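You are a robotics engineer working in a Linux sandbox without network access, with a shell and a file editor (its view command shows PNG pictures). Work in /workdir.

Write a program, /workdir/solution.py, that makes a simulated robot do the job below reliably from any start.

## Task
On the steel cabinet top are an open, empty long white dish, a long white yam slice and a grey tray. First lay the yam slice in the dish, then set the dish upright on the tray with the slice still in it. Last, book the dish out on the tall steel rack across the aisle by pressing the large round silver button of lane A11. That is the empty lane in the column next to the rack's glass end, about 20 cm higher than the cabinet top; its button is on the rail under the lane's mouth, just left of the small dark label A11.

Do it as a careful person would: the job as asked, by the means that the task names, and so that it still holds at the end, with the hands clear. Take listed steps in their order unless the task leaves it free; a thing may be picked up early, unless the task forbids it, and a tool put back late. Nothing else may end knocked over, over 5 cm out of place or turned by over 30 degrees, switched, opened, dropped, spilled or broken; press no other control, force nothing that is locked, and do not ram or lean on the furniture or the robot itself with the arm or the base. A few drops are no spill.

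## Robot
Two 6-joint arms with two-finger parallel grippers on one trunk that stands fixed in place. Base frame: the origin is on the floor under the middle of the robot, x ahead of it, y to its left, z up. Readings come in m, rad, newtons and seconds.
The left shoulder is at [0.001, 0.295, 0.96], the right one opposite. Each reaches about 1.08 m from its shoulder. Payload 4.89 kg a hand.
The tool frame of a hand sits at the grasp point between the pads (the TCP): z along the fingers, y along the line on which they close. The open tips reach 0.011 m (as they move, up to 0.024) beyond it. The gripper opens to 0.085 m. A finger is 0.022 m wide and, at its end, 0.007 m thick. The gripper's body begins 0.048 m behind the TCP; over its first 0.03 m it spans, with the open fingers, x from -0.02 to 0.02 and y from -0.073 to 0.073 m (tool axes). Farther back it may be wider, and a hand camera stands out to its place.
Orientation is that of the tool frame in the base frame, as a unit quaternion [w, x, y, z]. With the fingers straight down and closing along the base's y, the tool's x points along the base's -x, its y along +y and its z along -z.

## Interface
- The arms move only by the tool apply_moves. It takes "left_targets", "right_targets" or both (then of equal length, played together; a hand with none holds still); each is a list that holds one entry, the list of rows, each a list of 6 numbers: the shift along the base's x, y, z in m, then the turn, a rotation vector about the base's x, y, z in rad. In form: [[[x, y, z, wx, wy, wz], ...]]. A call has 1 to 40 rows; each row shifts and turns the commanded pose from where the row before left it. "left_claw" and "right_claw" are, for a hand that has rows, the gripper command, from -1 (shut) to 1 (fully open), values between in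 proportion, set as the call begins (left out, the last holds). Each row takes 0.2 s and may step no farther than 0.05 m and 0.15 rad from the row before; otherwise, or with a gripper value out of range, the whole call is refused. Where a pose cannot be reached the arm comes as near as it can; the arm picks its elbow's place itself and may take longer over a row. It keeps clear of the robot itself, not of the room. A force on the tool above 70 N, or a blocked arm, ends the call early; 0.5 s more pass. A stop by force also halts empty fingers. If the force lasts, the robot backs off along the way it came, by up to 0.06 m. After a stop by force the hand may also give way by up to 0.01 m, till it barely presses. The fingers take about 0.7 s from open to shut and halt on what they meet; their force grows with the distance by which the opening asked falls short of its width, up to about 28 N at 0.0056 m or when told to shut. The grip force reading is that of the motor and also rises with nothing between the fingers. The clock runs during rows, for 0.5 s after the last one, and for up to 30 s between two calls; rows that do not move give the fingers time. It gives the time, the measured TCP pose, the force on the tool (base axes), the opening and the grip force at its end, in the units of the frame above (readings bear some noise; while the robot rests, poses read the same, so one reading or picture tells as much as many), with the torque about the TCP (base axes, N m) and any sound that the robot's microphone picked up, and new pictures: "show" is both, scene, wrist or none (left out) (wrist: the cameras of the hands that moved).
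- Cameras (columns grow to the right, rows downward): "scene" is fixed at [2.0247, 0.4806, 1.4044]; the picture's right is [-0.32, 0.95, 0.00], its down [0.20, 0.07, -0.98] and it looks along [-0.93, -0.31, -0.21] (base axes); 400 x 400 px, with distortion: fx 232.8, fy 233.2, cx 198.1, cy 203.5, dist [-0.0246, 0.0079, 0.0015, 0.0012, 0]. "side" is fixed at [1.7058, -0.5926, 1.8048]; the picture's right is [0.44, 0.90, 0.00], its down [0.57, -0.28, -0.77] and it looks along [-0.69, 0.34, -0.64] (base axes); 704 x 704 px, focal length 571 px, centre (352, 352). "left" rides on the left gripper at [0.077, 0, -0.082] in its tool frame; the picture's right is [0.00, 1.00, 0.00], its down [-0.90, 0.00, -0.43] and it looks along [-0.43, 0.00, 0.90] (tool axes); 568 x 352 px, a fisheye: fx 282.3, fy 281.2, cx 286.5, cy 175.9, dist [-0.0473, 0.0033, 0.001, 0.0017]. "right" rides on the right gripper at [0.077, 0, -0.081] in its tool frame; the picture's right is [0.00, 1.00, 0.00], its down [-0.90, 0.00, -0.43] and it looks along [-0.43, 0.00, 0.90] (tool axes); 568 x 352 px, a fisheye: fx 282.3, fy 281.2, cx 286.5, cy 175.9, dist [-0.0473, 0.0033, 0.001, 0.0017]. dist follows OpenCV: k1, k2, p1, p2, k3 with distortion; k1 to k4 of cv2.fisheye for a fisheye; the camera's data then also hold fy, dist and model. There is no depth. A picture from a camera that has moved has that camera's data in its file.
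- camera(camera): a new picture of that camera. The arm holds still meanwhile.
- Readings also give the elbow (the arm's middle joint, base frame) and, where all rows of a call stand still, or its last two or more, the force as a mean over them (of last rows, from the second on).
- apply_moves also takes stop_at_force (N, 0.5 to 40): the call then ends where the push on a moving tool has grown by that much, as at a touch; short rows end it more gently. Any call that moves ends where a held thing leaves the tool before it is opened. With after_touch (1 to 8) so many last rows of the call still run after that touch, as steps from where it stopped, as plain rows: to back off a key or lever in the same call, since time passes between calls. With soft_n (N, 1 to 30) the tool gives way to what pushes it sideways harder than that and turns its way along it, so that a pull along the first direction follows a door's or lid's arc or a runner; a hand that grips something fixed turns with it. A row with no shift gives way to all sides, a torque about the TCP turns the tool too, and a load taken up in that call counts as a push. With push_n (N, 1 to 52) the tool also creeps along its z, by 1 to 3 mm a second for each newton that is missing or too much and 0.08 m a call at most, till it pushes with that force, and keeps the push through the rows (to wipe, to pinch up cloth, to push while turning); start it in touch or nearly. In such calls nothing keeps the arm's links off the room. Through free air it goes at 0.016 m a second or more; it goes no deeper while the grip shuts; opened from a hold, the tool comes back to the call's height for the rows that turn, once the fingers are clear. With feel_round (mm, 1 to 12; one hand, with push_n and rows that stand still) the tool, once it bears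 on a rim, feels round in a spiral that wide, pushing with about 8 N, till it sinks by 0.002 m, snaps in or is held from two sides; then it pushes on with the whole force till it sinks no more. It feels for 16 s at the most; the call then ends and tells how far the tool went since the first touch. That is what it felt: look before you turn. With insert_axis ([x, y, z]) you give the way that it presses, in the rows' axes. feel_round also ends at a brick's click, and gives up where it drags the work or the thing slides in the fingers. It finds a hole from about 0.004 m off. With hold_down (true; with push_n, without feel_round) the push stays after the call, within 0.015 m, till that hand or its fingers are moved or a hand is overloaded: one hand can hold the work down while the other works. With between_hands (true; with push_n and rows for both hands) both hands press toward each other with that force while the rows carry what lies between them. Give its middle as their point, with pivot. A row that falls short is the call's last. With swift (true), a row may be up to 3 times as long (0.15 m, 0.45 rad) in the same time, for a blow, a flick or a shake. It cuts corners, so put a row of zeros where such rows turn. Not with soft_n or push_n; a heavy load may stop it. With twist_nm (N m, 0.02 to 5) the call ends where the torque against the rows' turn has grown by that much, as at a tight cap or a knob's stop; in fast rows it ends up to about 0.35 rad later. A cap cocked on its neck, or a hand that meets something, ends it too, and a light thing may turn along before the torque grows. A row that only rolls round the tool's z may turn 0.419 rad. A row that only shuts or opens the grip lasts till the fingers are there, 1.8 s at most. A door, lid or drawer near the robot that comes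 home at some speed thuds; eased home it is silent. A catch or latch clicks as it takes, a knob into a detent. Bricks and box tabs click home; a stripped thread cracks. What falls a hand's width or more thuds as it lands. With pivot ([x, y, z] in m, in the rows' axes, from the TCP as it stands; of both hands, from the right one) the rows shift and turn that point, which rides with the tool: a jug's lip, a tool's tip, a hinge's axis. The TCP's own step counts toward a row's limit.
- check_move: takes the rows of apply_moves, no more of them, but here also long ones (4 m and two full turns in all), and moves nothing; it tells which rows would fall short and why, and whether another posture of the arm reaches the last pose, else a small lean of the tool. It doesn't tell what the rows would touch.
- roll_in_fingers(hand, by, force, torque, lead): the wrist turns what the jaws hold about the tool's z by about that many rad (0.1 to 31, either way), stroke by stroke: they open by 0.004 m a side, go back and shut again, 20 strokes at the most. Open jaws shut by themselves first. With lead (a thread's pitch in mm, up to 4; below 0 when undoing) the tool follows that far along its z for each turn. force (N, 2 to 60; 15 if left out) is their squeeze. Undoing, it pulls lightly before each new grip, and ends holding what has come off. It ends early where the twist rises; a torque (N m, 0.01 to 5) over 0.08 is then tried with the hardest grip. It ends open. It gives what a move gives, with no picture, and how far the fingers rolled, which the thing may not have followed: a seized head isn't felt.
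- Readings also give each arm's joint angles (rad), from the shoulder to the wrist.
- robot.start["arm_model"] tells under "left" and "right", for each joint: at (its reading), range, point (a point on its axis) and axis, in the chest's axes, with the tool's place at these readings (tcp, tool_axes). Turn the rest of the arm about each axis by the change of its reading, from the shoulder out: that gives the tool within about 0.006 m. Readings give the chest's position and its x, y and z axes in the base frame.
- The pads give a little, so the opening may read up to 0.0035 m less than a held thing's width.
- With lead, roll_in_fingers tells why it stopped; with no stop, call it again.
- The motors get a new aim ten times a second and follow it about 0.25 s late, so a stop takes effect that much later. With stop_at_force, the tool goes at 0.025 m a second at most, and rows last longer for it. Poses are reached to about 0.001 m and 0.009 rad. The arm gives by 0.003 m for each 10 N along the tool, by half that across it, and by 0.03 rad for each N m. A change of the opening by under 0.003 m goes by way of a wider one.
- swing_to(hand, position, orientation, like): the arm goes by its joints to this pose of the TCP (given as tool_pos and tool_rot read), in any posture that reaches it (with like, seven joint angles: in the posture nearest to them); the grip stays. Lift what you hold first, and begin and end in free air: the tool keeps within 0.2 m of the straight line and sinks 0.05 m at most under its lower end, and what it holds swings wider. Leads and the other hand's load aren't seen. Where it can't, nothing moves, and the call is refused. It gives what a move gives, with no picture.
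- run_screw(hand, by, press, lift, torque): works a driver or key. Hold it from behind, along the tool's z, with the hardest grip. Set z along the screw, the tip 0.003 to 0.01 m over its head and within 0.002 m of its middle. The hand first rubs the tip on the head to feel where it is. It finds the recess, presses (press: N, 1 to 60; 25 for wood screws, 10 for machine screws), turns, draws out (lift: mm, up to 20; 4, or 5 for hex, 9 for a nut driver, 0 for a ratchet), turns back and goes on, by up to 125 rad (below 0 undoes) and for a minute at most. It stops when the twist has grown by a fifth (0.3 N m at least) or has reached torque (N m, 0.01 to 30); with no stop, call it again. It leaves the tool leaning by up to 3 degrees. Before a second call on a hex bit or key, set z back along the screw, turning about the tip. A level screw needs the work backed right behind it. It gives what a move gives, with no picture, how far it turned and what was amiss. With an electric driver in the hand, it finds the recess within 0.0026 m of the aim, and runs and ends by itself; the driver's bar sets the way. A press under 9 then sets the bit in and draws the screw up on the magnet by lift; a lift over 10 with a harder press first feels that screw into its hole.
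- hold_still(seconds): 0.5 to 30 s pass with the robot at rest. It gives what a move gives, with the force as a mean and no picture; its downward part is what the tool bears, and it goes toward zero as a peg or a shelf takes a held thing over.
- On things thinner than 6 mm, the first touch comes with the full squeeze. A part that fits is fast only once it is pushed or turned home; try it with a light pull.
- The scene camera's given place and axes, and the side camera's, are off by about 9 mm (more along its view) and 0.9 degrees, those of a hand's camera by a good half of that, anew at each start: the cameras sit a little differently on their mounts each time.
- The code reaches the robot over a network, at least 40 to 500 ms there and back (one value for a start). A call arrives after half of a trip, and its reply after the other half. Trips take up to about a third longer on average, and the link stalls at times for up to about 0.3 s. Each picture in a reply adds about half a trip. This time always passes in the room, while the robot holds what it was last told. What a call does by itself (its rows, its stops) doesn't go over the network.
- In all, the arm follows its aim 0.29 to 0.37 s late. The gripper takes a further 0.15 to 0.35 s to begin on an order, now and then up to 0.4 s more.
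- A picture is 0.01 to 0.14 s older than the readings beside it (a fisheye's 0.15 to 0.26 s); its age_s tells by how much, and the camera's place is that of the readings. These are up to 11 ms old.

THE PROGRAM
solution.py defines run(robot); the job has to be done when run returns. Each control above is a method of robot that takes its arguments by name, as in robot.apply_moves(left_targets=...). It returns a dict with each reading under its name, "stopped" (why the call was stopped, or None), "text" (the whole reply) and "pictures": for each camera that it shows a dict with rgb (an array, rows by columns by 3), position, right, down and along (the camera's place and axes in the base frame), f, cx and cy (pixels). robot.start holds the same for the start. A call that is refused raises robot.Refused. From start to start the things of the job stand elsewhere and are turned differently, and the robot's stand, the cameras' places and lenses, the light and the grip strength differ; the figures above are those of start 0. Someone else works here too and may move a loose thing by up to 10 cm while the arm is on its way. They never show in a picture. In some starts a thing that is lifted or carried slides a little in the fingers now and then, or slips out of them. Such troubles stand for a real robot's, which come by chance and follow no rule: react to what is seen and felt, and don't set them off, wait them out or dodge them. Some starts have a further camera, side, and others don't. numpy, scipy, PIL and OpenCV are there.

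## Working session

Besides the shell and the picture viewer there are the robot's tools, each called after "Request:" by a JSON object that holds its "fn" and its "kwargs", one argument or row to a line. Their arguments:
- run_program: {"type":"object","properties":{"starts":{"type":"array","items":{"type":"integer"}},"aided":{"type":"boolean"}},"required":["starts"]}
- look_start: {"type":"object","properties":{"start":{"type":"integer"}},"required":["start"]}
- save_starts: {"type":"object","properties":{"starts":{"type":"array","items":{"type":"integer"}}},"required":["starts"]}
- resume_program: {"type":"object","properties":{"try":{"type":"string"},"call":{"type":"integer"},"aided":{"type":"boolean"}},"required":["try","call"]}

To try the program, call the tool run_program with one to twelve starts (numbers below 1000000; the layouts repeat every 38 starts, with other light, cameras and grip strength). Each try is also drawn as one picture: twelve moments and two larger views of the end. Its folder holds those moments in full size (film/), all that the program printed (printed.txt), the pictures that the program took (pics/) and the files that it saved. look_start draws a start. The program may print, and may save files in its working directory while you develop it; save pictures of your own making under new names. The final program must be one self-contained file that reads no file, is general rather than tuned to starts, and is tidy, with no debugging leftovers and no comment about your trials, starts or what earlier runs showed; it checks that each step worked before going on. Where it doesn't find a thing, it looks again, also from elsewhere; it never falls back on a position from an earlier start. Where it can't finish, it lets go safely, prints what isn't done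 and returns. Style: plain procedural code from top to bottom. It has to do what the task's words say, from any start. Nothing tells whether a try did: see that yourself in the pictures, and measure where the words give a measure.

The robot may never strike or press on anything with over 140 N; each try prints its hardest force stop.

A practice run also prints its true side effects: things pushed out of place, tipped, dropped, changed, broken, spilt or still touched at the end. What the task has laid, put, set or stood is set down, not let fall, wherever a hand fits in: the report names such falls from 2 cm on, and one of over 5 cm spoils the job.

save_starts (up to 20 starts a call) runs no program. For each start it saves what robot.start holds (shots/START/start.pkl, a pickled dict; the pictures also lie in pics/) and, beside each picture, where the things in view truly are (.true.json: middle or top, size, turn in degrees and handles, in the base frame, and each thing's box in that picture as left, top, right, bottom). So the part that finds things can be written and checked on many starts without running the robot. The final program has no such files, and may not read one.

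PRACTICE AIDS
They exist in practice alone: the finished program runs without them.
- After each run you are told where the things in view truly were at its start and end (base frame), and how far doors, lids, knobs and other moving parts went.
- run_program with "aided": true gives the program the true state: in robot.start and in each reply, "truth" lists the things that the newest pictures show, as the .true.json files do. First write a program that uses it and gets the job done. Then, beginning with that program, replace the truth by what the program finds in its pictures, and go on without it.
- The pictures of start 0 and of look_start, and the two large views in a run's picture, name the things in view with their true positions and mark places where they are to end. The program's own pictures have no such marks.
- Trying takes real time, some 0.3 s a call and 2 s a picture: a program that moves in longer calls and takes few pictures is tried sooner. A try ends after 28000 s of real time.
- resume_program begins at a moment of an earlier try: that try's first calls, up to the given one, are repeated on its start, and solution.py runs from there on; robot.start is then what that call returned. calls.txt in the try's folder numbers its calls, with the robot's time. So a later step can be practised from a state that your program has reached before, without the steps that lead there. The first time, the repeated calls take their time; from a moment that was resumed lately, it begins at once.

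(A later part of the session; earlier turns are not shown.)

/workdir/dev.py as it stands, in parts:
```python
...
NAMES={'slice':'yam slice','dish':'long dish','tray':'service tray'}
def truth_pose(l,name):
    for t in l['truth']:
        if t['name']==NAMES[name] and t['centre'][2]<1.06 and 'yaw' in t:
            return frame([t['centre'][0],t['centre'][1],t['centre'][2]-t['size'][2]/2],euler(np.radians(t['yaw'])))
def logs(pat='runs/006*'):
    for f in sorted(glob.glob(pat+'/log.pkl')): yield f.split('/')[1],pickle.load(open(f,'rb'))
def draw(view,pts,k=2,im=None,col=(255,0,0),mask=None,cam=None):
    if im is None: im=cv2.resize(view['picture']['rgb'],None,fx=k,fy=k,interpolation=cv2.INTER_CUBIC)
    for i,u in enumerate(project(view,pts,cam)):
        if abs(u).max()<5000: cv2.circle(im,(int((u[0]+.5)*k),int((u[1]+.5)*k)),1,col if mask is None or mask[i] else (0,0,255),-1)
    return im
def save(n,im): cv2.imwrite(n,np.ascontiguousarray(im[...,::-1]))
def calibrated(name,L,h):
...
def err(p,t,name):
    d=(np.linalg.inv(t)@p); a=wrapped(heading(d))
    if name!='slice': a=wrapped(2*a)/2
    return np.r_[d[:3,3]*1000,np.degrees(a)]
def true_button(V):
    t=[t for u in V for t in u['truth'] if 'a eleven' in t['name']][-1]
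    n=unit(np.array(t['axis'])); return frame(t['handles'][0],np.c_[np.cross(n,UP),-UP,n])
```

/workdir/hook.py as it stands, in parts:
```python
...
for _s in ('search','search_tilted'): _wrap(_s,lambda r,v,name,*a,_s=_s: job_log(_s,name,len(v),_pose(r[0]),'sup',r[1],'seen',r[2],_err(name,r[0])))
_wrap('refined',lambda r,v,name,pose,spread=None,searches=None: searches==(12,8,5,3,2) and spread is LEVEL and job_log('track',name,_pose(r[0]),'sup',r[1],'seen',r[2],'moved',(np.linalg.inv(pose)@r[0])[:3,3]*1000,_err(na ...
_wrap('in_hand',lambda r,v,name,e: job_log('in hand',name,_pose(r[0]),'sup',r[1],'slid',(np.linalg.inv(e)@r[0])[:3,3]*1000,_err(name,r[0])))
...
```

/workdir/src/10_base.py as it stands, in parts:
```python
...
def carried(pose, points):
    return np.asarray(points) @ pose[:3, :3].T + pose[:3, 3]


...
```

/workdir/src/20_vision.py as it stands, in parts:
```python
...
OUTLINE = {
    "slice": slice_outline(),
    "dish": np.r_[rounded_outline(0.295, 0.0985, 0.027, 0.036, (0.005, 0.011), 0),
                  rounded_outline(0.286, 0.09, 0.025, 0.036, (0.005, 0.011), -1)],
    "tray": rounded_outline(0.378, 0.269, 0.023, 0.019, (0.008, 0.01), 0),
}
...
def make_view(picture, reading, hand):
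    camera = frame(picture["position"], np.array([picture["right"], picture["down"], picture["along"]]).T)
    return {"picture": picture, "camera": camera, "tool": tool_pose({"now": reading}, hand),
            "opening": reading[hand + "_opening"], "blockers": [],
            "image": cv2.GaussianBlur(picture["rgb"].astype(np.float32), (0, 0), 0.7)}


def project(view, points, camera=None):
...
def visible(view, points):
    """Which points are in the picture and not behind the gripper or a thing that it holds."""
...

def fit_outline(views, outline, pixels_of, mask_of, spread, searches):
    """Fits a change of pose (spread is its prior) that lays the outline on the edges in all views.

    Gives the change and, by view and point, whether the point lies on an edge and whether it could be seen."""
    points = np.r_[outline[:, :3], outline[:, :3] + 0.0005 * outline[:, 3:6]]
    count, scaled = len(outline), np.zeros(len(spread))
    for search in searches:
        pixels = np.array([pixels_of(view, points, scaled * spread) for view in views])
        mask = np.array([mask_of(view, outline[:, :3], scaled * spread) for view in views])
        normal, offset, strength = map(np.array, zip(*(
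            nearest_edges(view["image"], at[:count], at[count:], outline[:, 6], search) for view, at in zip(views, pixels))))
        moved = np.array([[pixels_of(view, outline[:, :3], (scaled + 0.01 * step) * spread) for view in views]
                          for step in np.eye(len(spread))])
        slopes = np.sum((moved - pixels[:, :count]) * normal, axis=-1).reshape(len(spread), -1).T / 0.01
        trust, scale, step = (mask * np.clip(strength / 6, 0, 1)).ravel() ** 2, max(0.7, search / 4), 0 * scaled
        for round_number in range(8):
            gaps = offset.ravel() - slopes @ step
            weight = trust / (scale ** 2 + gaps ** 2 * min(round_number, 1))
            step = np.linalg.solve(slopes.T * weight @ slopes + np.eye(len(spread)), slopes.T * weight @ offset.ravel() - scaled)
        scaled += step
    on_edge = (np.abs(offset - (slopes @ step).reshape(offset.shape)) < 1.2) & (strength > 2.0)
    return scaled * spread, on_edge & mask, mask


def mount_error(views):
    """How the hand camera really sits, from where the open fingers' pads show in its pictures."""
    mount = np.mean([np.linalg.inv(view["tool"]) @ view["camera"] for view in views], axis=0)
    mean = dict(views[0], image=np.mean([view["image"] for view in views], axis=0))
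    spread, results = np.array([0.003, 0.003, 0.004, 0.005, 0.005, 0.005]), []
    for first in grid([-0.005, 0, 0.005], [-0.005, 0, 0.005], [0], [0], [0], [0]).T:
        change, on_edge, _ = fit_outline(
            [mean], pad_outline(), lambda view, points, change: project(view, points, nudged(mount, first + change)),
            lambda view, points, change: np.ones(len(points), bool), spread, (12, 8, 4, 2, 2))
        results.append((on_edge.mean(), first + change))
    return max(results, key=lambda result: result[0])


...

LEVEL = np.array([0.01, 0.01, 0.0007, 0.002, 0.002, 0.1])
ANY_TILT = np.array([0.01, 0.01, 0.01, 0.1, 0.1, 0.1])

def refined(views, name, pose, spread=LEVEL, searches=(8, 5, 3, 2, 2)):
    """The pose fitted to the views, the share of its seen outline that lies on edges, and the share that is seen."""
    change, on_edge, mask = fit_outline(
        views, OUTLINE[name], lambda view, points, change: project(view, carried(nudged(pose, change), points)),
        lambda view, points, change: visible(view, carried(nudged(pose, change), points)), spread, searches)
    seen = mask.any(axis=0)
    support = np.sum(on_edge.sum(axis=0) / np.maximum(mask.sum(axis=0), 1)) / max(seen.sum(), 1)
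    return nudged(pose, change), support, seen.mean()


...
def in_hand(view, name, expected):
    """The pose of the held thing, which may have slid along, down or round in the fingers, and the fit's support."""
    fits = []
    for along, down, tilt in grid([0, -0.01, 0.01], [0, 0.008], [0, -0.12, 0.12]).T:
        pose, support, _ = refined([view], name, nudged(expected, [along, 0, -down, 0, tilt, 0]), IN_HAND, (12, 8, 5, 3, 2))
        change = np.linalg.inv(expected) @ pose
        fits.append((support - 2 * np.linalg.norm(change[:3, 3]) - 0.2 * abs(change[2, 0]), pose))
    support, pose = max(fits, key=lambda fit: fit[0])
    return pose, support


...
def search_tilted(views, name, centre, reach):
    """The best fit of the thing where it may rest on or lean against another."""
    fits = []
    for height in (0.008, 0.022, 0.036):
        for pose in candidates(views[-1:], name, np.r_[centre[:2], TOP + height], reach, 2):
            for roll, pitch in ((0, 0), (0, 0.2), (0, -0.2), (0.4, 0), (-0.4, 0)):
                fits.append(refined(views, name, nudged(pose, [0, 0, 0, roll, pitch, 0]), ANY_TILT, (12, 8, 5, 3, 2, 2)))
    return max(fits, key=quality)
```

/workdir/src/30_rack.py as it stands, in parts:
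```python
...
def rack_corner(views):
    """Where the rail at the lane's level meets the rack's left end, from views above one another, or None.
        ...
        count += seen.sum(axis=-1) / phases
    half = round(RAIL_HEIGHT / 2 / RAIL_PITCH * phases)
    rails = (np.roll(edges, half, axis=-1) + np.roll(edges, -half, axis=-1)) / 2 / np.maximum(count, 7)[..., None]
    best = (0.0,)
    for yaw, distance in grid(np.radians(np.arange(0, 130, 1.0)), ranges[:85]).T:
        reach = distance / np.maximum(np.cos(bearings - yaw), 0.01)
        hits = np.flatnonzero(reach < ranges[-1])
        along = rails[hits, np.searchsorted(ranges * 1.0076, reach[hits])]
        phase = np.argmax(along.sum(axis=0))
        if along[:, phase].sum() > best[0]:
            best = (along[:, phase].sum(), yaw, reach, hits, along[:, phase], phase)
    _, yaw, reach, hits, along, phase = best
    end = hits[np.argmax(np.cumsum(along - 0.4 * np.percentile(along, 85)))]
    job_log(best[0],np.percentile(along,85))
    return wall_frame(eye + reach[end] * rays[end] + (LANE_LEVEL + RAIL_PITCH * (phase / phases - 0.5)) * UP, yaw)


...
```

Request:
{"fn": "run_program", "kwargs": {
  "starts": [77,74],
  "aided": true
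}}

```text
start 77: the program ran to its end; ended at 270 s after 133 calls; force stops 0; side effects: none; picture: runs/007_start77/film.png
truly, at the start (base frame, m): yam slice middle [0.727, -0.756, 0.952], turned 125.0 degrees; long dish middle [0.722, -0.395, 0.958], turned 77.0 degrees; service tray middle [1.016, -0.637, 0.95], turned -99.0 degrees; lane a eleven button middle [0.605, 0.884, 1.149], slid to -0.0 (shut 0.0, open 0.004)
truly, at the end (base frame, m): yam slice middle [1.017, -0.644, 0.96], turned 82.0 degrees; long dish middle [1.017, -0.644, 0.962], turned 83.0 degrees; service tray middle [1.016, -0.637, 0.95], turned -99.0 degrees; lane a eleven button middle [0.605, 0.884, 1.149], slid to -0.0 (shut 0.0, open 0.004); lane a ten button middle [0.605, 0.884, 1.044], slid to -0.0 (shut 0.0, open 0.004); lane b eleven button middle [0.715, 0.884, 1.149], slid to -0.0 (shut 0.0, open 0.004); lane a twelve button middle [0.605, 0.884, 1.254], slid to -0.0 (shut 0.0, open 0.004); lane b ten button middle [0.715, 0.884, 1.044], slid to -0.0 (shut 0.0, open 0.004); lane b twelve button middle [0.715, 0.884, 1.254], slid to -0.0 (shut 0.0, open 0.004); lane a nine button middle [0.605, 0.884, 0.939], slid to -0.0 (shut 0.0, open 0.004); lane a thirteen button middle [0.605, 0.884, 1.359], slid to -0.0 (shut 0.0, open 0.004); lane c eleven button middle [0.825, 0.884, 1.149], slid to -0.0 (shut 0.0, open 0.004); lane b nine button middle [0.715, 0.884, 0.939], slid to -0.0 (shut 0.0, open 0.004); lane b thirteen button middle [0.715, 0.884, 1.359], slid to -0.0 (shut 0.0, open 0.004); lane c ten button middle [0.825, 0.884, 1.044], slid to -0.0 (shut 0.0, open 0.004); lane c twelve button middle [0.825, 0.884, 1.254], slid to -0.0 (shut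 0.0, open 0.004)
truly, parts that move: lane a eleven button slides from 0 (shut) to 4 (open) mm: -0 at the start, -0 to 4 on the way, -0 at the end; top tool drawer unit drawer slides from 0 (shut) to 480 (open) mm: 0 at the start, 0 to 0 on the way, 0 at the end; second tool drawer unit drawer slides from 0 (shut) to 480 (open) mm: 0 at the start, 0 to 0 on the way, 0 at the end; lane a ten button slides from 0 (shut) to 4 (open) mm: -0 at the start, -0 to -0 on the way, -0 at the end; lane a twelve button slides from 0 (shut) to 4 (open) mm: -0 at the start, -0 to -0 on the way, -0 at the end; lane b eleven button slides from 0 (shut) to 4 (open) mm: -0 at the start, -0 to -0 on the way, -0 at the end; lane b ten button slides from 0 (shut) to 4 (open) mm: -0 at the start, -0 to -0 on the way, -0 at the end; lane b twelve button slides from 0 (shut) to 4 (open) mm: -0 at the start, -0 to -0 on the way, -0 at the end
Done: the slice is in the dish, the dish is on the tray and lane A11 is booked out.
surve pick_:s! pick_:s deliv:s pick_:d deliv:d press | t=270 cpu=30 pics=26

start 74: the program ran to its end; ended at 318 s after 217 calls; force stops 0; side effects: none; picture: runs/007_start74/film.png
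truly, at the start (base frame, m): yam slice middle [0.156, -0.896, 0.952], turned -178.0 degrees; long dish middle [0.31, -0.691, 0.958], turned -135.0 degrees; service tray middle [0.48, -0.918, 0.95], turned -135.0 degrees; lane a eleven button middle [0.982, 0.198, 1.149], slid to -0.0 (shut 0.0, open 0.004)
truly, at the end (base frame, m): yam slice middle [0.479, -0.919, 0.96], turned -136.0 degrees; long dish middle [0.481, -0.919, 0.962], turned -135.0 degrees; service tray middle [0.48, -0.918, 0.95], turned -135.0 degrees; lane a eleven button middle [0.982, 0.198, 1.149], slid to -0.0 (shut 0.0, open 0.004)
truly, parts that move: lane a eleven button slides from 0 (shut) to 4 (open) mm: -0 at the start, -0 to -0 on the way, -0 at the end; lane a thirteen button slides from 0 (shut) to 4 (open) mm: -0 at the start, -0 to -0 on the way, -0 at the end; lane a fourteen button slides from 0 (shut) to 4 (open) mm: -0 at the start, -0 to -0 on the way, -0 at the end; lane a twelve button slides from 0 (shut) to 4 (open) mm: -0 at the start, -0 to -0 on the way, -0 at the end
Not done (the label of lane A11 was not found): lane A11 is not booked out
surve pick_:s deliv:s pick_:d! pick_:d deliv:d let_g | t=318 cpu=70 pics=39
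```

```bash
cd /workdir; cut -c1-170 runs/007_start77/debug.txt
```

```text
4   snap 0 survey [ 0.435 -0.354  1.33 ] open 0.085
8   snap 1 survey [ 0.394 -0.598  1.331] open 0.085
13   snap 2 survey [ 0.222 -0.764  1.329] open 0.085
18   snap 3 survey [ 0.534 -0.818  1.27 ] open 0.085
23   snap 4 survey [ 0.708 -0.477  1.249] open 0.085
23 mount 1.0 [-5.462  0.165 -8.379  0.036 -0.741 -1.77 ]
23 search slice 5 (0.728 -0.757 0.939 y125 t0) sup 0.901 seen 1.0 err[-1 -1 -1 y0.2] tilt 0
23 search dish 5 (0.723 -0.395 0.939 y77 t0) sup 0.78 seen 1.0 err[0 -1 -1 y-0.1] tilt 0
23 search tray 5 (1.017 -0.637 0.941 y81 t0) sup 0.986 seen 1.0 err[-0 1 1 y0.3] tilt 0
23 == survey None
42   snap 5 look_at [ 0.721 -0.396  1.169] open 0.085
42 search dish 1 (0.724 -0.395 0.939 y77 t0) sup 0.863 seen 1.0 err[0 -2 -1 y-0.1] tilt 0
42 == look_closely dish True
48   snap 6 look_at [ 0.727 -0.755  1.167] open 0.085
48 search slice 1 (0.728 -0.757 0.941 y125 t0) sup 0.989 seen 1.0 err[-1 -0 1 y0.1] tilt 0
48 == look_closely slice True
48 == slice_in_dish False
48 plan slice 0.002 ('grip', array([0.   , 0.   , 0.026]), array([ 0.,  0., -1.]), 'spot', '(0.000 0.000 0.004 y0 t0)')
53   snap 7 pick_up [ 0.728 -0.757  1.027] open 0.085
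53 track slice (0.728 -0.756 0.941 y125 t0) sup 0.925 seen 1.0 moved [0.333 0.027 0.737] err[-1 -0 1 y0.1] tilt 0
53 == still_there slice True
66   STOP right stopped in row 5 (right hand): the held thing left the tool; the comma heard None [ 0.728 -0.756  1.013] [ 0.6  0.7 -0.4] 0.0
66 == pick_up slice False
71   snap 8 look_at [ 0.721 -0.395  1.167] open 0.085
71 search dish 1 (0.723 -0.395 0.939 y77 t0) sup 0.869 seen 1.0 err[0 -1 -1 y-0.1] tilt 0
71 == look_closely dish True
76   snap 9 look_at [ 0.726 -0.756  1.177] open 0.085
76 search slice 1 (0.725 -0.754 0.948 y125 t0) sup 0.892 seen 1.0 err[3 1 8 y-0.2] tilt 0
76 == look_closely slice True
76 == slice_in_dish False
76 plan slice 0.002 ('grip', array([0.   , 0.   , 0.026]), array([ 0.,  0., -1.]), 'spot', '(0.000 0.000 0.004 y0 t0)')
82   snap 10 pick_up [ 0.725 -0.755  1.034] open 0.085
82 track slice (0.727 -0.757 0.946 y125 t0) sup 0.71 seen 1.0 moved [-3.575 -0.232 -1.99 ] err[-1 1 6 y-0.2] tilt 0
82 == still_there slice True
94 == pick_up slice True
95   snap 11 check_hold [ 0.728 -0.757  1.013] open 0.049
95 in hand slice (0.727 -0.757 0.978 y125 t0) sup 0.946 slid [ 0.467  0.08  -8.519] err[-0 0 -2 y-0.1] tilt 0
95 plan slice 0.001 ('grip', array([-0.001, -0.   ,  0.035]), array([ 0.004, -0.003, -1.   ]), 'spot', '(0.000 0.000 0.004 y0 t0)')
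103   snap 12 check_hold [ 0.724 -0.397  1.021] open 0.048
103 in hand slice (0.724 -0.395 0.981 y75 t0) sup 0.972 slid [ 0.344 -0.171 -5.36 ] err[1 0 -2 y0.5] tilt 0
103 track dish (0.722 -0.395 0.939 y77 t0) sup 0.955 seen 0.262 moved [0.003 1.306 0.608] err[0 -0 -1 y-0.0] tilt 0
103 == still_there dish True
109   STOP right stopped in row 18 (right hand): the force on the tool changed by as mu heard None [ 0.722 -0.396  0.982] [-1.   0.  -2.1] 0.048
109 lower slice asked 0.053 went 0.044
114 == deliver slice None
120   snap 13 look_at [ 0.721 -0.395  1.168] open 0.085
120 search dish 1 (0.723 -0.395 0.939 y77 t0) sup 0.845 seen 1.0 err[-0 -1 -1 y-0.1] tilt 0
120 == look_closely dish True
120 search slice 1 (0.723 -0.396 0.944 y77 t0) sup 1.0 seen 1.0 err[-1 -1 -0 y0.0] tilt 0
120 == look_closely slice True
120 == slice_in_dish True
126   snap 14 look_at [ 0.849 -0.598  1.193] open 0.085
126 search tray 1 (1.017 -0.637 0.940 y81 t0) sup 0.964 seen 1.0 err[-0 1 0 y0.3] tilt 0
126 == look_closely tray True
126 == dish_on_tray False
126 plan dish 0.002 ('grip', array([0.   , 0.047, 0.039]), array([-0.   , -0.31 , -0.951]), 'spot', '(0.000 0.032 0.004 y0 t0)')
134   snap 15 pick_up [ 0.659 -0.381  1.035] open 0.015
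134 track dish (0.724 -0.390 0.939 y77 t0) sup 0.919 seen 0.44 moved [5.066 0.158 0.057] err[5 -1 -1 y-0.0] tilt 0
134 == still_there dish True
134 track slice (0.721 -0.395 0.946 y77 t0) sup 1.0 seen 0.667 moved [0.216 1.535 2.045] err[-0 1 2 y-0.2] tilt 0
134 == still_there slice True
144 == pick_up dish True
146   snap 16 check_hold [ 0.678 -0.38   1.022] open 0.005
146 in hand dish (0.725 -0.390 0.984 y77 t2) sup 0.863 slid [-0.01  -0.938  4.589] err[6 1 2 y-0.0] tilt 0
146 plan dish 0.001 ('grip', array([-0.001,  0.049,  0.036]), array([-0.001, -0.335, -0.942]), 'spot', '(0.000 0.000 0.004 y0 t0)')
154   snap 17 check_hold [ 0.969 -0.629  1.015] open 0.005
154 in hand dish (1.017 -0.636 0.980 y82 t0) sup 0.998 slid [0.044 0.858 0.463] err[5 1 2 y-0.4] tilt 2
154 track tray (1.016 -0.637 0.940 y83 t0) sup 0.688 seen 0.116 moved [-0.02   0.881  0.002] err[-0 0 0 y1.5] tilt 0
154 == still_there tray True
159   STOP right stopped in row 13 (right hand): the force on the tool changed by as mu heard None [ 0.967 -0.632  0.987] [-1.3  0.9 -1.4] 0.005
159 lower dish asked 0.047 went 0.03
163 == deliver dish None
170   snap 18 look_at [ 0.903 -0.613  1.146] open 0.085
170 search dish 1 (1.017 -0.644 0.944 y83 t0) sup 0.97 seen 1.0 err[-0 -0 0 y-0.3] tilt 0
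170 == look_closely dish True
170 search slice 1 (1.016 -0.644 0.949 y82 t0) sup 1.0 seen 1.0 err[-0 1 1 y0.5] tilt 0
170 == look_closely slice True
170 == slice_in_dish True
170 search tray 1 (1.019 -0.637 0.940 y81 t0) sup 0.993 seen 1.0 err[-1 3 -0 y0.4] tilt 0
170 == look_closely tray True
170 == dish_on_tray True
182   snap 19 find_lane [0.521 0.297 1.367] open 0.086
186   snap 20 find_lane [0.467 0.352 1.367] open 0.086
190   snap 21 find_lane [0.468 0.352 1.286] open 0.086
194   snap 22 find_lane [0.521 0.298 1.286] open 0.086
194 mount 0.966 [ 1.561  6.214  4.452  2.46  -2.723  6.954]
194 3.696 0.127
194 corner (array([0.577, 0.887, 1.144]), np.float64(91.0))
217   snap 23 face [0.59  0.727 1.145] open 0.086
217 label [0.654 0.897 1.15 ] 0.904
224   snap 24 face [0.621 0.798 1.185] open 0.086
224 label [0.653 0.885 1.149] 0.938
229   snap 25 aim_at_button [0.607 0.803 1.148] open 0.086
229 label [0.652 0.891 1.148] 0.941
229 crossing [0.653 0.894 1.149]
238   step [ 607.1  840.4 1147.9] [ 0.5 -0.2  0.8]
240   step [ 607.   841.7 1147.9] [ 0.1 -0.4 -0.8]
242   step [ 606.8  843.  1147.8] [ 0.5 -0.3 -0.4]
244   step [ 607.6  843.9 1148. ] [ 0.2  0.4 -0.2]
245   step [ 607.3  845.1 1148. ] [-0.6  0.2  0.2]
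247   step [ 607.3  846.5 1147.8] [-0.2 -0.5 -0.3]
249   step [ 607.1  848.3 1148.2] [ 0.  -0.1  0.2]
250   step [ 607.7  848.8 1147.9] [0.7 0.4 0. ]
252   step [ 607.7  850.2 1148. ] [ 0.3  0.  -0.2]
254   step [ 606.9  850.8 1148.2] [-0.1  0.  -0.9]
256   step [ 607.6  851.7 1148. ] [-0.6  0.   0.2]
257   step [ 608.   853.6 1148. ] [-0.3 -0.1  0.5]
259   step [ 607.9  854.5 1148.1] [ 0.  -2.   0.2]
261   step [ 607.4  855.7 1148. ] [ 1.7 -2.4  0.4]
262   STOP left None heard click [0.607 0.857 1.148] [ 0.  -2.7 -1.3] 0.0
264   step [ 607.3  857.5 1148.3] [ 0.7 -3.3 -0.2]
266   step [ 607.4  857.9 1148.3] [-1.2 -5.7  0.8]
268   step [ 607.3  857.9 1148.3] [ 1.  -7.3  1.3]
268 == press_button True
```

```bash
cd /workdir && grep -v '  snap' runs/007_start74/debug.txt | cut -c1-170 | grep -v '== look_c.*True\|== still.*True'
```

```text
19 mount 1.0 [-0.56   2.432 -4.292  0.195  8.33   3.933]
19 search slice 5 (0.153 -0.893 0.942 y-179 t0) sup 0.667 seen 1.0 err[3 -3 2 y-0.8] tilt 0
19 search dish 5 (0.306 -0.690 0.941 y45 t0) sup 0.688 seen 1.0 err[2 -3 1 y-0.1] tilt 0
19 search tray 5 (0.475 -0.917 0.939 y45 t0) sup 0.901 seen 1.0 err[3 -4 -1 y-0.0] tilt 0
19 == survey None
40 search dish 1 (0.308 -0.691 0.940 y45 t0) sup 0.821 seen 1.0 err[1 -1 0 y-0.1] tilt 0
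44 search slice 1 (0.154 -0.894 0.943 y-179 t0) sup 0.645 seen 1.0 err[2 -2 3 y-0.5] tilt 0
49 search slice 2 (0.153 -0.893 0.945 y-178 t0) sup 0.661 seen 1.0 err[3 -3 5 y-0.4] tilt 0
49 search_tilted slice 2 (0.154 -0.897 0.945 y-178 t9) sup 0.86 seen 1.0 err[3 -1 4 y0.3] tilt 0
49 == slice_in_dish False
49 plan slice 0.002 ('grip', array([0.   , 0.   , 0.026]), array([ 0.,  0., -1.]), 'spot', '(0.000 0.000 0.004 y180 t0)')
61 track slice (0.157 -0.900 0.944 y-178 t9) sup 0.817 seen 1.0 moved [-2.982  2.816 -0.898] err[-0 2 4 y-0.5] tilt 0
71 == pick_up slice True
72 in hand slice (0.162 -0.902 0.983 y-178 t9) sup 0.895 slid [-4.139  0.876 -8.125] err[-6 3 -2 y-0.3] tilt 0
72 plan slice 0.001 ('grip', array([ 0.009, -0.002,  0.033]), array([-0.113,  0.005, -0.994]), 'spot', '(0.000 0.000 0.004 y180 t0)')
78 in hand slice (0.304 -0.695 0.990 y-136 t3) sup 0.981 slid [ 3.676 -0.436  0.917] err[-2 2 -2 y0.2] tilt 9
78 track dish (0.310 -0.693 0.940 y45 t0) sup 0.905 seen 0.25 moved [ 0.009 -2.648 -0.081] err[1 1 -0 y-0.2] tilt 0
84   STOP right stopped in row 17 (right hand): the force on the tool changed by as mu heard None [ 0.307 -0.693  0.978] [ 0.  -0.1 -1.9] 0.051
84 lower slice asked 0.053 went 0.041
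88 == deliver slice None
93 search dish 1 (0.307 -0.690 0.940 y45 t0) sup 0.768 seen 1.0 err[1 -2 -0 y-0.2] tilt 0
97 search dish 2 (0.307 -0.691 0.939 y45 t0) sup 0.729 seen 1.0 err[1 -1 -1 y-0.1] tilt 0
97 search_tilted dish 2 (0.307 -0.690 0.939 y45 t2) sup 0.807 seen 1.0 err[1 -1 -1 y-0.2] tilt 0
106 search dish 3 (0.307 -0.691 0.938 y45 t0) sup 0.726 seen 1.0 err[1 -1 -2 y-0.1] tilt 0
106 search_tilted dish 3 (0.307 -0.691 0.938 y45 t1) sup 0.754 seen 1.0 err[2 -1 -2 y-0.0] tilt 0
106 search slice 1 (0.306 -0.689 0.946 y-136 t0) sup 0.763 seen 1.0 err[-1 -4 2 y0.1] tilt 0
116 search slice 2 (0.306 -0.688 0.947 y-136 t0) sup 0.688 seen 1.0 err[-1 -4 3 y0.1] tilt 0
116 search_tilted slice 2 (0.308 -0.695 0.943 y-135 t10) sup 0.914 seen 1.0 err[3 0 -1 y1.0] tilt 0
116 == slice_in_dish True
126 search tray 1 (0.477 -0.918 0.938 y45 t0) sup 0.97 seen 0.978 err[2 -2 -2 y-0.0] tilt 0
126 == dish_on_tray False
126 plan dish 0.002 ('grip', array([0.   , 0.047, 0.039]), array([-0.   , -0.31 , -0.951]), 'spot', '(0.000 0.000 0.004 y0 t0)')
132 track dish (0.309 -0.693 0.940 y45 t0) sup 0.899 seen 0.411 moved [-0.116 -2.116  1.353] err[2 1 -0 y-0.2] tilt 0
132 track slice (0.312 -0.695 0.942 y-135 t10) sup 0.968 seen 0.667 moved [-3.049  2.807 -1.851] err[-0 3 -2 y0.8] tilt 0
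137   STOP right stopped in row 11 (right hand): the force on the tool changed by as mu heard None [ 0.275 -0.659  0.98 ] [-1.5 -0.2  1. ] 0.015
142   STOP right stopped in row 5 (right hand): the held thing left the tool; the comma heard None [ 0.274 -0.661  1.021] [ 0.3 -0.2 -0.8] 0.0
142 == pick_up dish False
147 search dish 1 (0.311 -0.695 0.942 y45 t0) sup 0.661 seen 1.0 err[1 -2 2 y-0.4] tilt 0
152 search dish 2 (0.311 -0.696 0.939 y45 t0) sup 0.732 seen 1.0 err[2 -1 -1 y-0.3] tilt 0
152 search_tilted dish 2 (0.310 -0.696 0.939 y45 t2) sup 0.786 seen 1.0 err[1 -2 -1 y-0.5] tilt 0
161 search dish 3 (0.311 -0.696 0.938 y45 t0) sup 0.76 seen 1.0 err[1 -1 -2 y-0.4] tilt 0
161 search_tilted dish 3 (0.311 -0.696 0.939 y45 t1) sup 0.786 seen 1.0 err[1 -1 -1 y-0.4] tilt 0
161 search slice 1 (0.310 -0.694 0.948 y-136 t0) sup 0.839 seen 1.0 err[-1 -4 4 y-0.2] tilt 0
161 == slice_in_dish True
171 search tray 1 (0.477 -0.917 0.937 y45 t0) sup 0.934 seen 0.986 err[2 -3 -3 y-0.1] tilt 0
171 == dish_on_tray False
171 plan dish 0.002 ('grip', array([ 0.   , -0.047,  0.039]), array([ 0.   ,  0.31 , -0.951]), 'spot', '(0.000 0.000 0.004 y0 t0)')
178 track dish (0.312 -0.698 0.940 y44 t0) sup 0.897 seen 0.405 moved [-0.564 -1.444  1.255] err[2 0 -0 y-0.6] tilt 0
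178 track slice (0.316 -0.701 0.950 y-136 t0) sup 0.983 seen 0.645 moved [0.765 9.298 1.741] err[0 5 6 y-0.2] tilt 0
187 == pick_up dish True
188 in hand dish (0.311 -0.697 0.982 y44 t1) sup 0.972 slid [-0.027 -0.552  1.535] err[2 2 -0 y-0.7] tilt 0
188 plan dish 0.001 ('grip', array([ 0.001, -0.048,  0.04 ]), array([-0.001,  0.309, -0.951]), 'spot', '(0.000 0.000 0.004 y0 t0)')
194 in hand dish (0.479 -0.918 0.978 y45 t1) sup 0.948 slid [-0.039 -0.468  1.793] err[2 1 1 y-0.2] tilt 0
194 track tray (0.480 -0.921 0.937 y44 t0) sup 0.941 seen 0.123 moved [ 0.014 -5.121  0.011] err[2 2 -3 y-0.5] tilt 0
199   STOP right stopped in row 16 (right hand): the force on the tool changed by as mu heard None [ 0.514 -0.955  0.983] [-0.5  0.1 -1.9] 0.005
199 lower dish asked 0.046 went 0.035
202 == deliver dish None
208 search dish 1 (0.479 -0.919 0.943 y45 t0) sup 0.946 seen 1.0 err[1 -1 -1 y-0.5] tilt 0
208 search slice 1 (0.476 -0.919 0.946 y-136 t0) sup 0.602 seen 1.0 err[2 -2 -2 y-0.1] tilt 0
214 search slice 2 (0.475 -0.919 0.948 y-136 t0) sup 0.715 seen 1.0 err[3 -2 0 y0.1] tilt 0
214 search_tilted slice 2 (0.478 -0.921 0.949 y-136 t8) sup 1.0 seen 1.0 err[2 -1 1 y-0.1] tilt 0
214 == slice_in_dish True
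222 search tray 1 (0.476 -0.918 0.937 y45 t0) sup 0.971 seen 1.0 err[2 -3 -3 y-0.1] tilt 0
222 == dish_on_tray True
240 mount 0.92 [-0.97  -1.828 -5.912  4.277  2.569  1.625]
240 2.576 0.038
240 corner (array([0.24 , 0.977, 1.087]), np.float64(45.00000000000001))
240   NO WAY left 48 [[0.136 0.857 1.087]]
240   NO WAY left 48 [[0.008 0.985 1.087]]
267 label [0.477 0.69  1.098] 0.268
282 mount 0.977 [-0.229  0.308 -0.087  2.898  1.407  1.129]
282 2.752 0.051
282 corner (array([0.509, 0.542, 1.18 ]), np.float64(45.00000000000001))
297 label [0.589 0.406 1.171] 0.261
305 label [0.528 0.523 1.17 ] 0.257
318 label [0.76  0.33  1.164] 0.312
318 == let_go None
```

```bash
cd /workdir && cat >> dev.py <<'EOF'
def load(run):
    V=[]
    for l in pickle.load(open(glob.glob(f'/workdir/runs/*{run}/log.pkl')[-1] if '/' not in run else run+'/log.pkl','rb')):
        v=make_view(l['pic'],l['r'],l['cam']); v['raw']=v['camera']; v.update(tag=l['tag'].split('/')[0],tags=l['tag'],truth=l['truth'],r=l['r'],cam=l['cam'],mount=l['mount']); V.append(v)
    for h in ('left','right'):
        H=[v for v in V if v['cam']==h]
        for v in H: v['camera']=v['raw']@H[-1]['mount']
    return V
EOF
cat > t.py <<'EOF'
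exec(open('dev.py').read())
V=load('007_start74')
print([(i,v['tag']) for i,v in enumerate(V)])
ims=[]
for i in (6,7,8,14):
    v=V[i]; T=truth_pose(v,'slice'); im=draw(v,carried(T,OUTLINE['slice'][::2,:3]),k=3); c=(project(v,T[:3,3])*3).astype(int)
    ims.append(cv2.resize(cv2.getRectSubPix(im,(660,660) if i!=8 else (1200,1200),(int(c[0]),int(c[1]))),(426,426)))
F=[v for v in V if v['tag']=='find_lane'][:4]
save('v/a.png',np.vstack([np.hstack(ims),np.hstack([v['picture']['rgb'] for v in F[:3]])]))
EOF
python3 t.py
```

```text
[(0, 'survey'), (1, 'survey'), (2, 'survey'), (3, 'survey'), (4, 'survey'), (5, 'look_at'), (6, 'look_at'), (7, 'look_at'), (8, 'pick_up'), (9, 'check_hold'), (10, 'check_hold'), (11, 'look_at'), (12, 'look_at'), (13, 'look_at'), (14, 'look_at'), (15, 'look_at'), (16, 'pick_up'), (17, 'look_at'), (18, 'look_at'), (19, 'look_at'), (20, 'look_at'), (21, 'pick_up'), (22, 'check_hold'), (23, 'check_hold'), (24, 'look_at'), (25, 'look_at'), (26, 'look_at'), (27, 'find_lane'), (28, 'find_lane'), (29, 'find_lane'), (30, 'find_lane'), (31, 'face'), (32, 'find_lane'), (33, 'find_lane'), (34, 'find_lane'), (35, 'find_lane'), (36, 'face'), (37, 'face'), (38, 'face')]
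```

View /workdir/v/a.png

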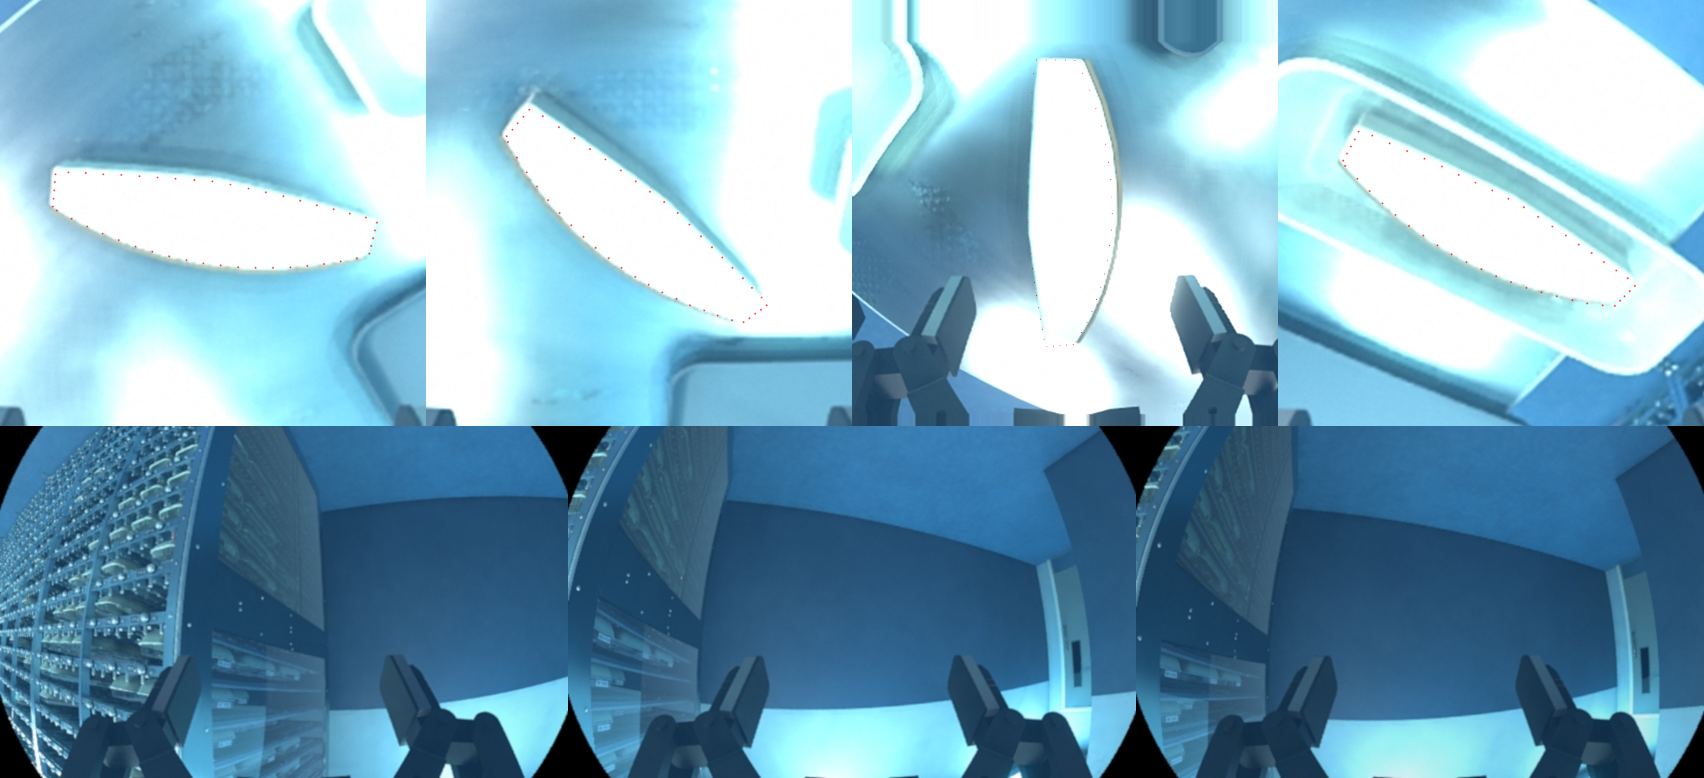

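```bash
cd /workdir && python3 - <<'EOF'
s=open('src/20_vision.py').read()
a=s.index('        slopes = np.sum((moved'); b=s.index('def mount_error')
s=s[:a]+'''        slopes = np.sum((moved - pixels[:, :count]) * normal, axis=-1).reshape(len(spread), -1).T / 0.01
        slopes = np.c_[slopes, bloom * np.tile(outline[:, 6], len(views))]
        trust, scale = (mask * np.clip(strength / 6, 0, 1)).ravel() ** 2, max(0.7, search / 4)
        gaps = np.zeros(offset.size)
        for _ in range(8):
            weighted = slopes.T * trust / (scale ** 2 + gaps ** 2)
            step = np.linalg.solve(weighted @ slopes + np.eye(len(spread) + 1), weighted @ offset.ravel() - np.r_[scaled, 0])
            gaps = offset.ravel() - slopes @ step
        scaled += step[:-1]
    on_edge = (np.abs(gaps.reshape(offset.shape)) < 1.2) & (strength > 2.0)
    return scaled * spread, on_edge & mask, mask


'''+s[b:]
s=s.replace('''def fit_outline(views, outline, pixels_of, mask_of, spread, searches):
    """Fits a change of pose (spread is its prior) that lays the outline on the edges in all views.

''','''def fit_outline(views, outline, pixels_of, mask_of, spread, searches, bloom=0.3):
    """Fits a change of pose (spread is its prior) that lays the outline on the edges in all views.

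    Bright faces look larger than they are; bloom is the prior of that growth, in pixels.
''')
s=s.replace('spread, (12, 8, 4, 2, 2))\n        results','spread, (12, 8, 4, 2, 2), 0.0)\n        results')
s=s.replace('LEVEL = np.array([0.01, 0.01, 0.0007, 0.002, 0.002, 0.1])','LEVEL = np.array([0.01, 0.01, 0.0002, 0.001, 0.001, 0.1])')
s=s.replace('searches=(8, 5, 3, 2, 2)','searches=(8, 5, 3, 3)').replace('(12, 8, 5, 3, 2, 2)','(12, 8, 5, 3, 3, 3)').replace('(12, 8, 5, 3, 2)','(12, 8, 5, 3, 3)')
open('src/20_vision.py','w').write(s)
for f in ('src/50_table.py','hook.py'):
    s=open(f).read().replace('(12, 8, 5, 3, 2)','(12, 8, 5, 3, 3)').replace('(12,8,5,3,2)','(12,8,5,3,3)'); open(f,'w').write(s)
s=open('src/30_rack.py').read()
s=s.replace('''        phase = np.argmax(along.sum(axis=0))
        if along[:, phase].sum() > best[0]:
            best = (along[:, phase].sum(), yaw, reach, hits, along[:, phase], phase)''','''        scores = np.sum(along * np.abs(along), axis=0)
        phase = np.argmax(scores)
        if scores[phase] > best[0]:
            best = (scores[phase], yaw, reach, hits, along[:, phase], phase)''')
open('src/30_rack.py','w').write(s)
EOF
cat > t.py <<'EOF'
exec(open('dev.py').read())
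import collections
def job_log(*a): print('    ',np.array(a).round(3),end='')
D={name:calibrated(name,L,'right') for name,L in logs()}
for r in ('007_start74','007_start77'): D[r]=load(r)
R=collections.defaultdict(list)
for name,V in D.items():
    for v in V:
        if v['tag'] in ('look slice','look dish','final','look_at','hover slice','pick_up'):
            for n in ('slice','dish','tray'):
                T=truth_pose(v,n)
                if T is None or visible(v,carried(T,OUTLINE[n][:,:3])).mean()<0.85 or np.linalg.norm(T[:3,3]-v['camera'][:3,3])>0.45: continue
                p,s,_=refined([v],n,T); R[n,'level',v['tag'] in('hover slice','pick_up')].append(np.r_[s,err(p,T,n)])
        if v['tag'] in ('lifted slice','over dish','lifted dish','over tray','check_hold') and v['opening']>0.002:
            n='slice' if v['opening']>0.02 else 'dish'; T=truth_pose(v,n)
            if [t['tilt'] for t in v['truth'] if t['name']==NAMES[n]][0]>1: continue
            p,s=in_hand(v,n,T); d=np.linalg.inv(T)@p; R[n,'hand',0].append(np.r_[s,d[:3,3]*1000,np.degrees(d[2,0])])
for k,a in sorted(R.items()):
    a=np.array(a); print(k,len(a),'sup',np.sort(a[:,0])[:4],np.median(a[:,0]).round(2),'mean',a[:,1:].mean(0),'max',abs(a[:,1:]).max(0))
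for r in ('007_start74','007_start77'):
    V=D[r]; B=true_button(V); F=[v for v in V if v['tag']=='find_lane']
    for k in range(0,len(F),4):
        d=np.linalg.inv(B)@rack_corner(F[k:k+4]); print(r,d[:3,3]*1000,np.degrees(d[0,2]).round(1))
for name,L in logs():
    V=calibrated(name,L,'left'); B=true_button(V)
    d=np.linalg.inv(B)@rack_corner([v for v in V if v['tag']=='rack far']); print(name,d[:3,3]*1000,np.degrees(d[0,2]).round(1))
EOF
python3 t.py
```

```text
('dish', 'hand', 0) 26 sup [0.87 0.9  0.93 0.93] 0.98 mean [0.61 0.27 0.28 0.03] max [9.99 1.78 1.94 0.73]
('dish', 'level', False) 38 sup [0.83 0.84 0.85 0.85] 0.91 mean [ 0.47 -0.72 -0.05 -0.17] max [3.09 2.26 0.32 0.65]
('slice', 'hand', 0) 29 sup [0.81 0.82 0.89 0.9 ] 0.97 mean [-0.67  0.39 -1.81  0.54] max [5.28 2.15 2.7  4.38]
('slice', 'level', False) 53 sup [0.81 0.88 0.89 0.9 ] 1.0 mean [ 0.66 -0.43 -0.05 -0.09] max [6.64 2.67 0.08 0.61]
('slice', 'level', True) 16 sup [0.7  0.74 0.76 0.77] 0.9 mean [-0.2   0.43 -0.04 -0.08] max [1.91 1.76 0.12 0.9 ]
('tray', 'level', False) 16 sup [0.72 0.75 0.83 0.84] 0.86 mean [ 0.19 -0.54 -0.21  0.06] max [6.29 3.21 0.65 0.58]
     [0.26 0.04]007_start74 [-1075.89    61.5     32.86] -0.0
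     [0.33 0.06]007_start74 [-34.55 -40.5   32.69] -1.0
     [0.46 0.13]007_start77 [-28.44   4.5    9.8 ] -1.0
     [0.58 0.14]006_start38 [156.02   1.5   22.87] 1.0
     [0.54 0.13]006_start40 [107.05   4.5   12.91] 0.0
     [0.59 0.16]006_start46 [243.65   7.5   18.81] 1.0
     [0.7  0.17]006_start49 [121.07   4.5   13.48] 0.0
     [0.51 0.14]006_start53 [145.6    4.5   11.62] -1.0
     [0.61 0.14]006_start55 [-41.91   1.5   17.44] 0.0
     [0.38 0.1 ]006_start62 [144.67  -4.5   20.35] 1.0
     [0.59 0.15]006_start63 [95.88  4.5  10.87] 0.0
     [0.72 0.16]006_start66 [112.08   1.5   12.55] -1.0
     [0.46 0.13]006_start67 [236.19   4.5    9.49] 0.0
     [0.56 0.13]006_start73 [227.88   1.5    9.91] 0.0
     [0.2  0.03]006_start74 [-31.28 -40.5   33.82] -1.0
```

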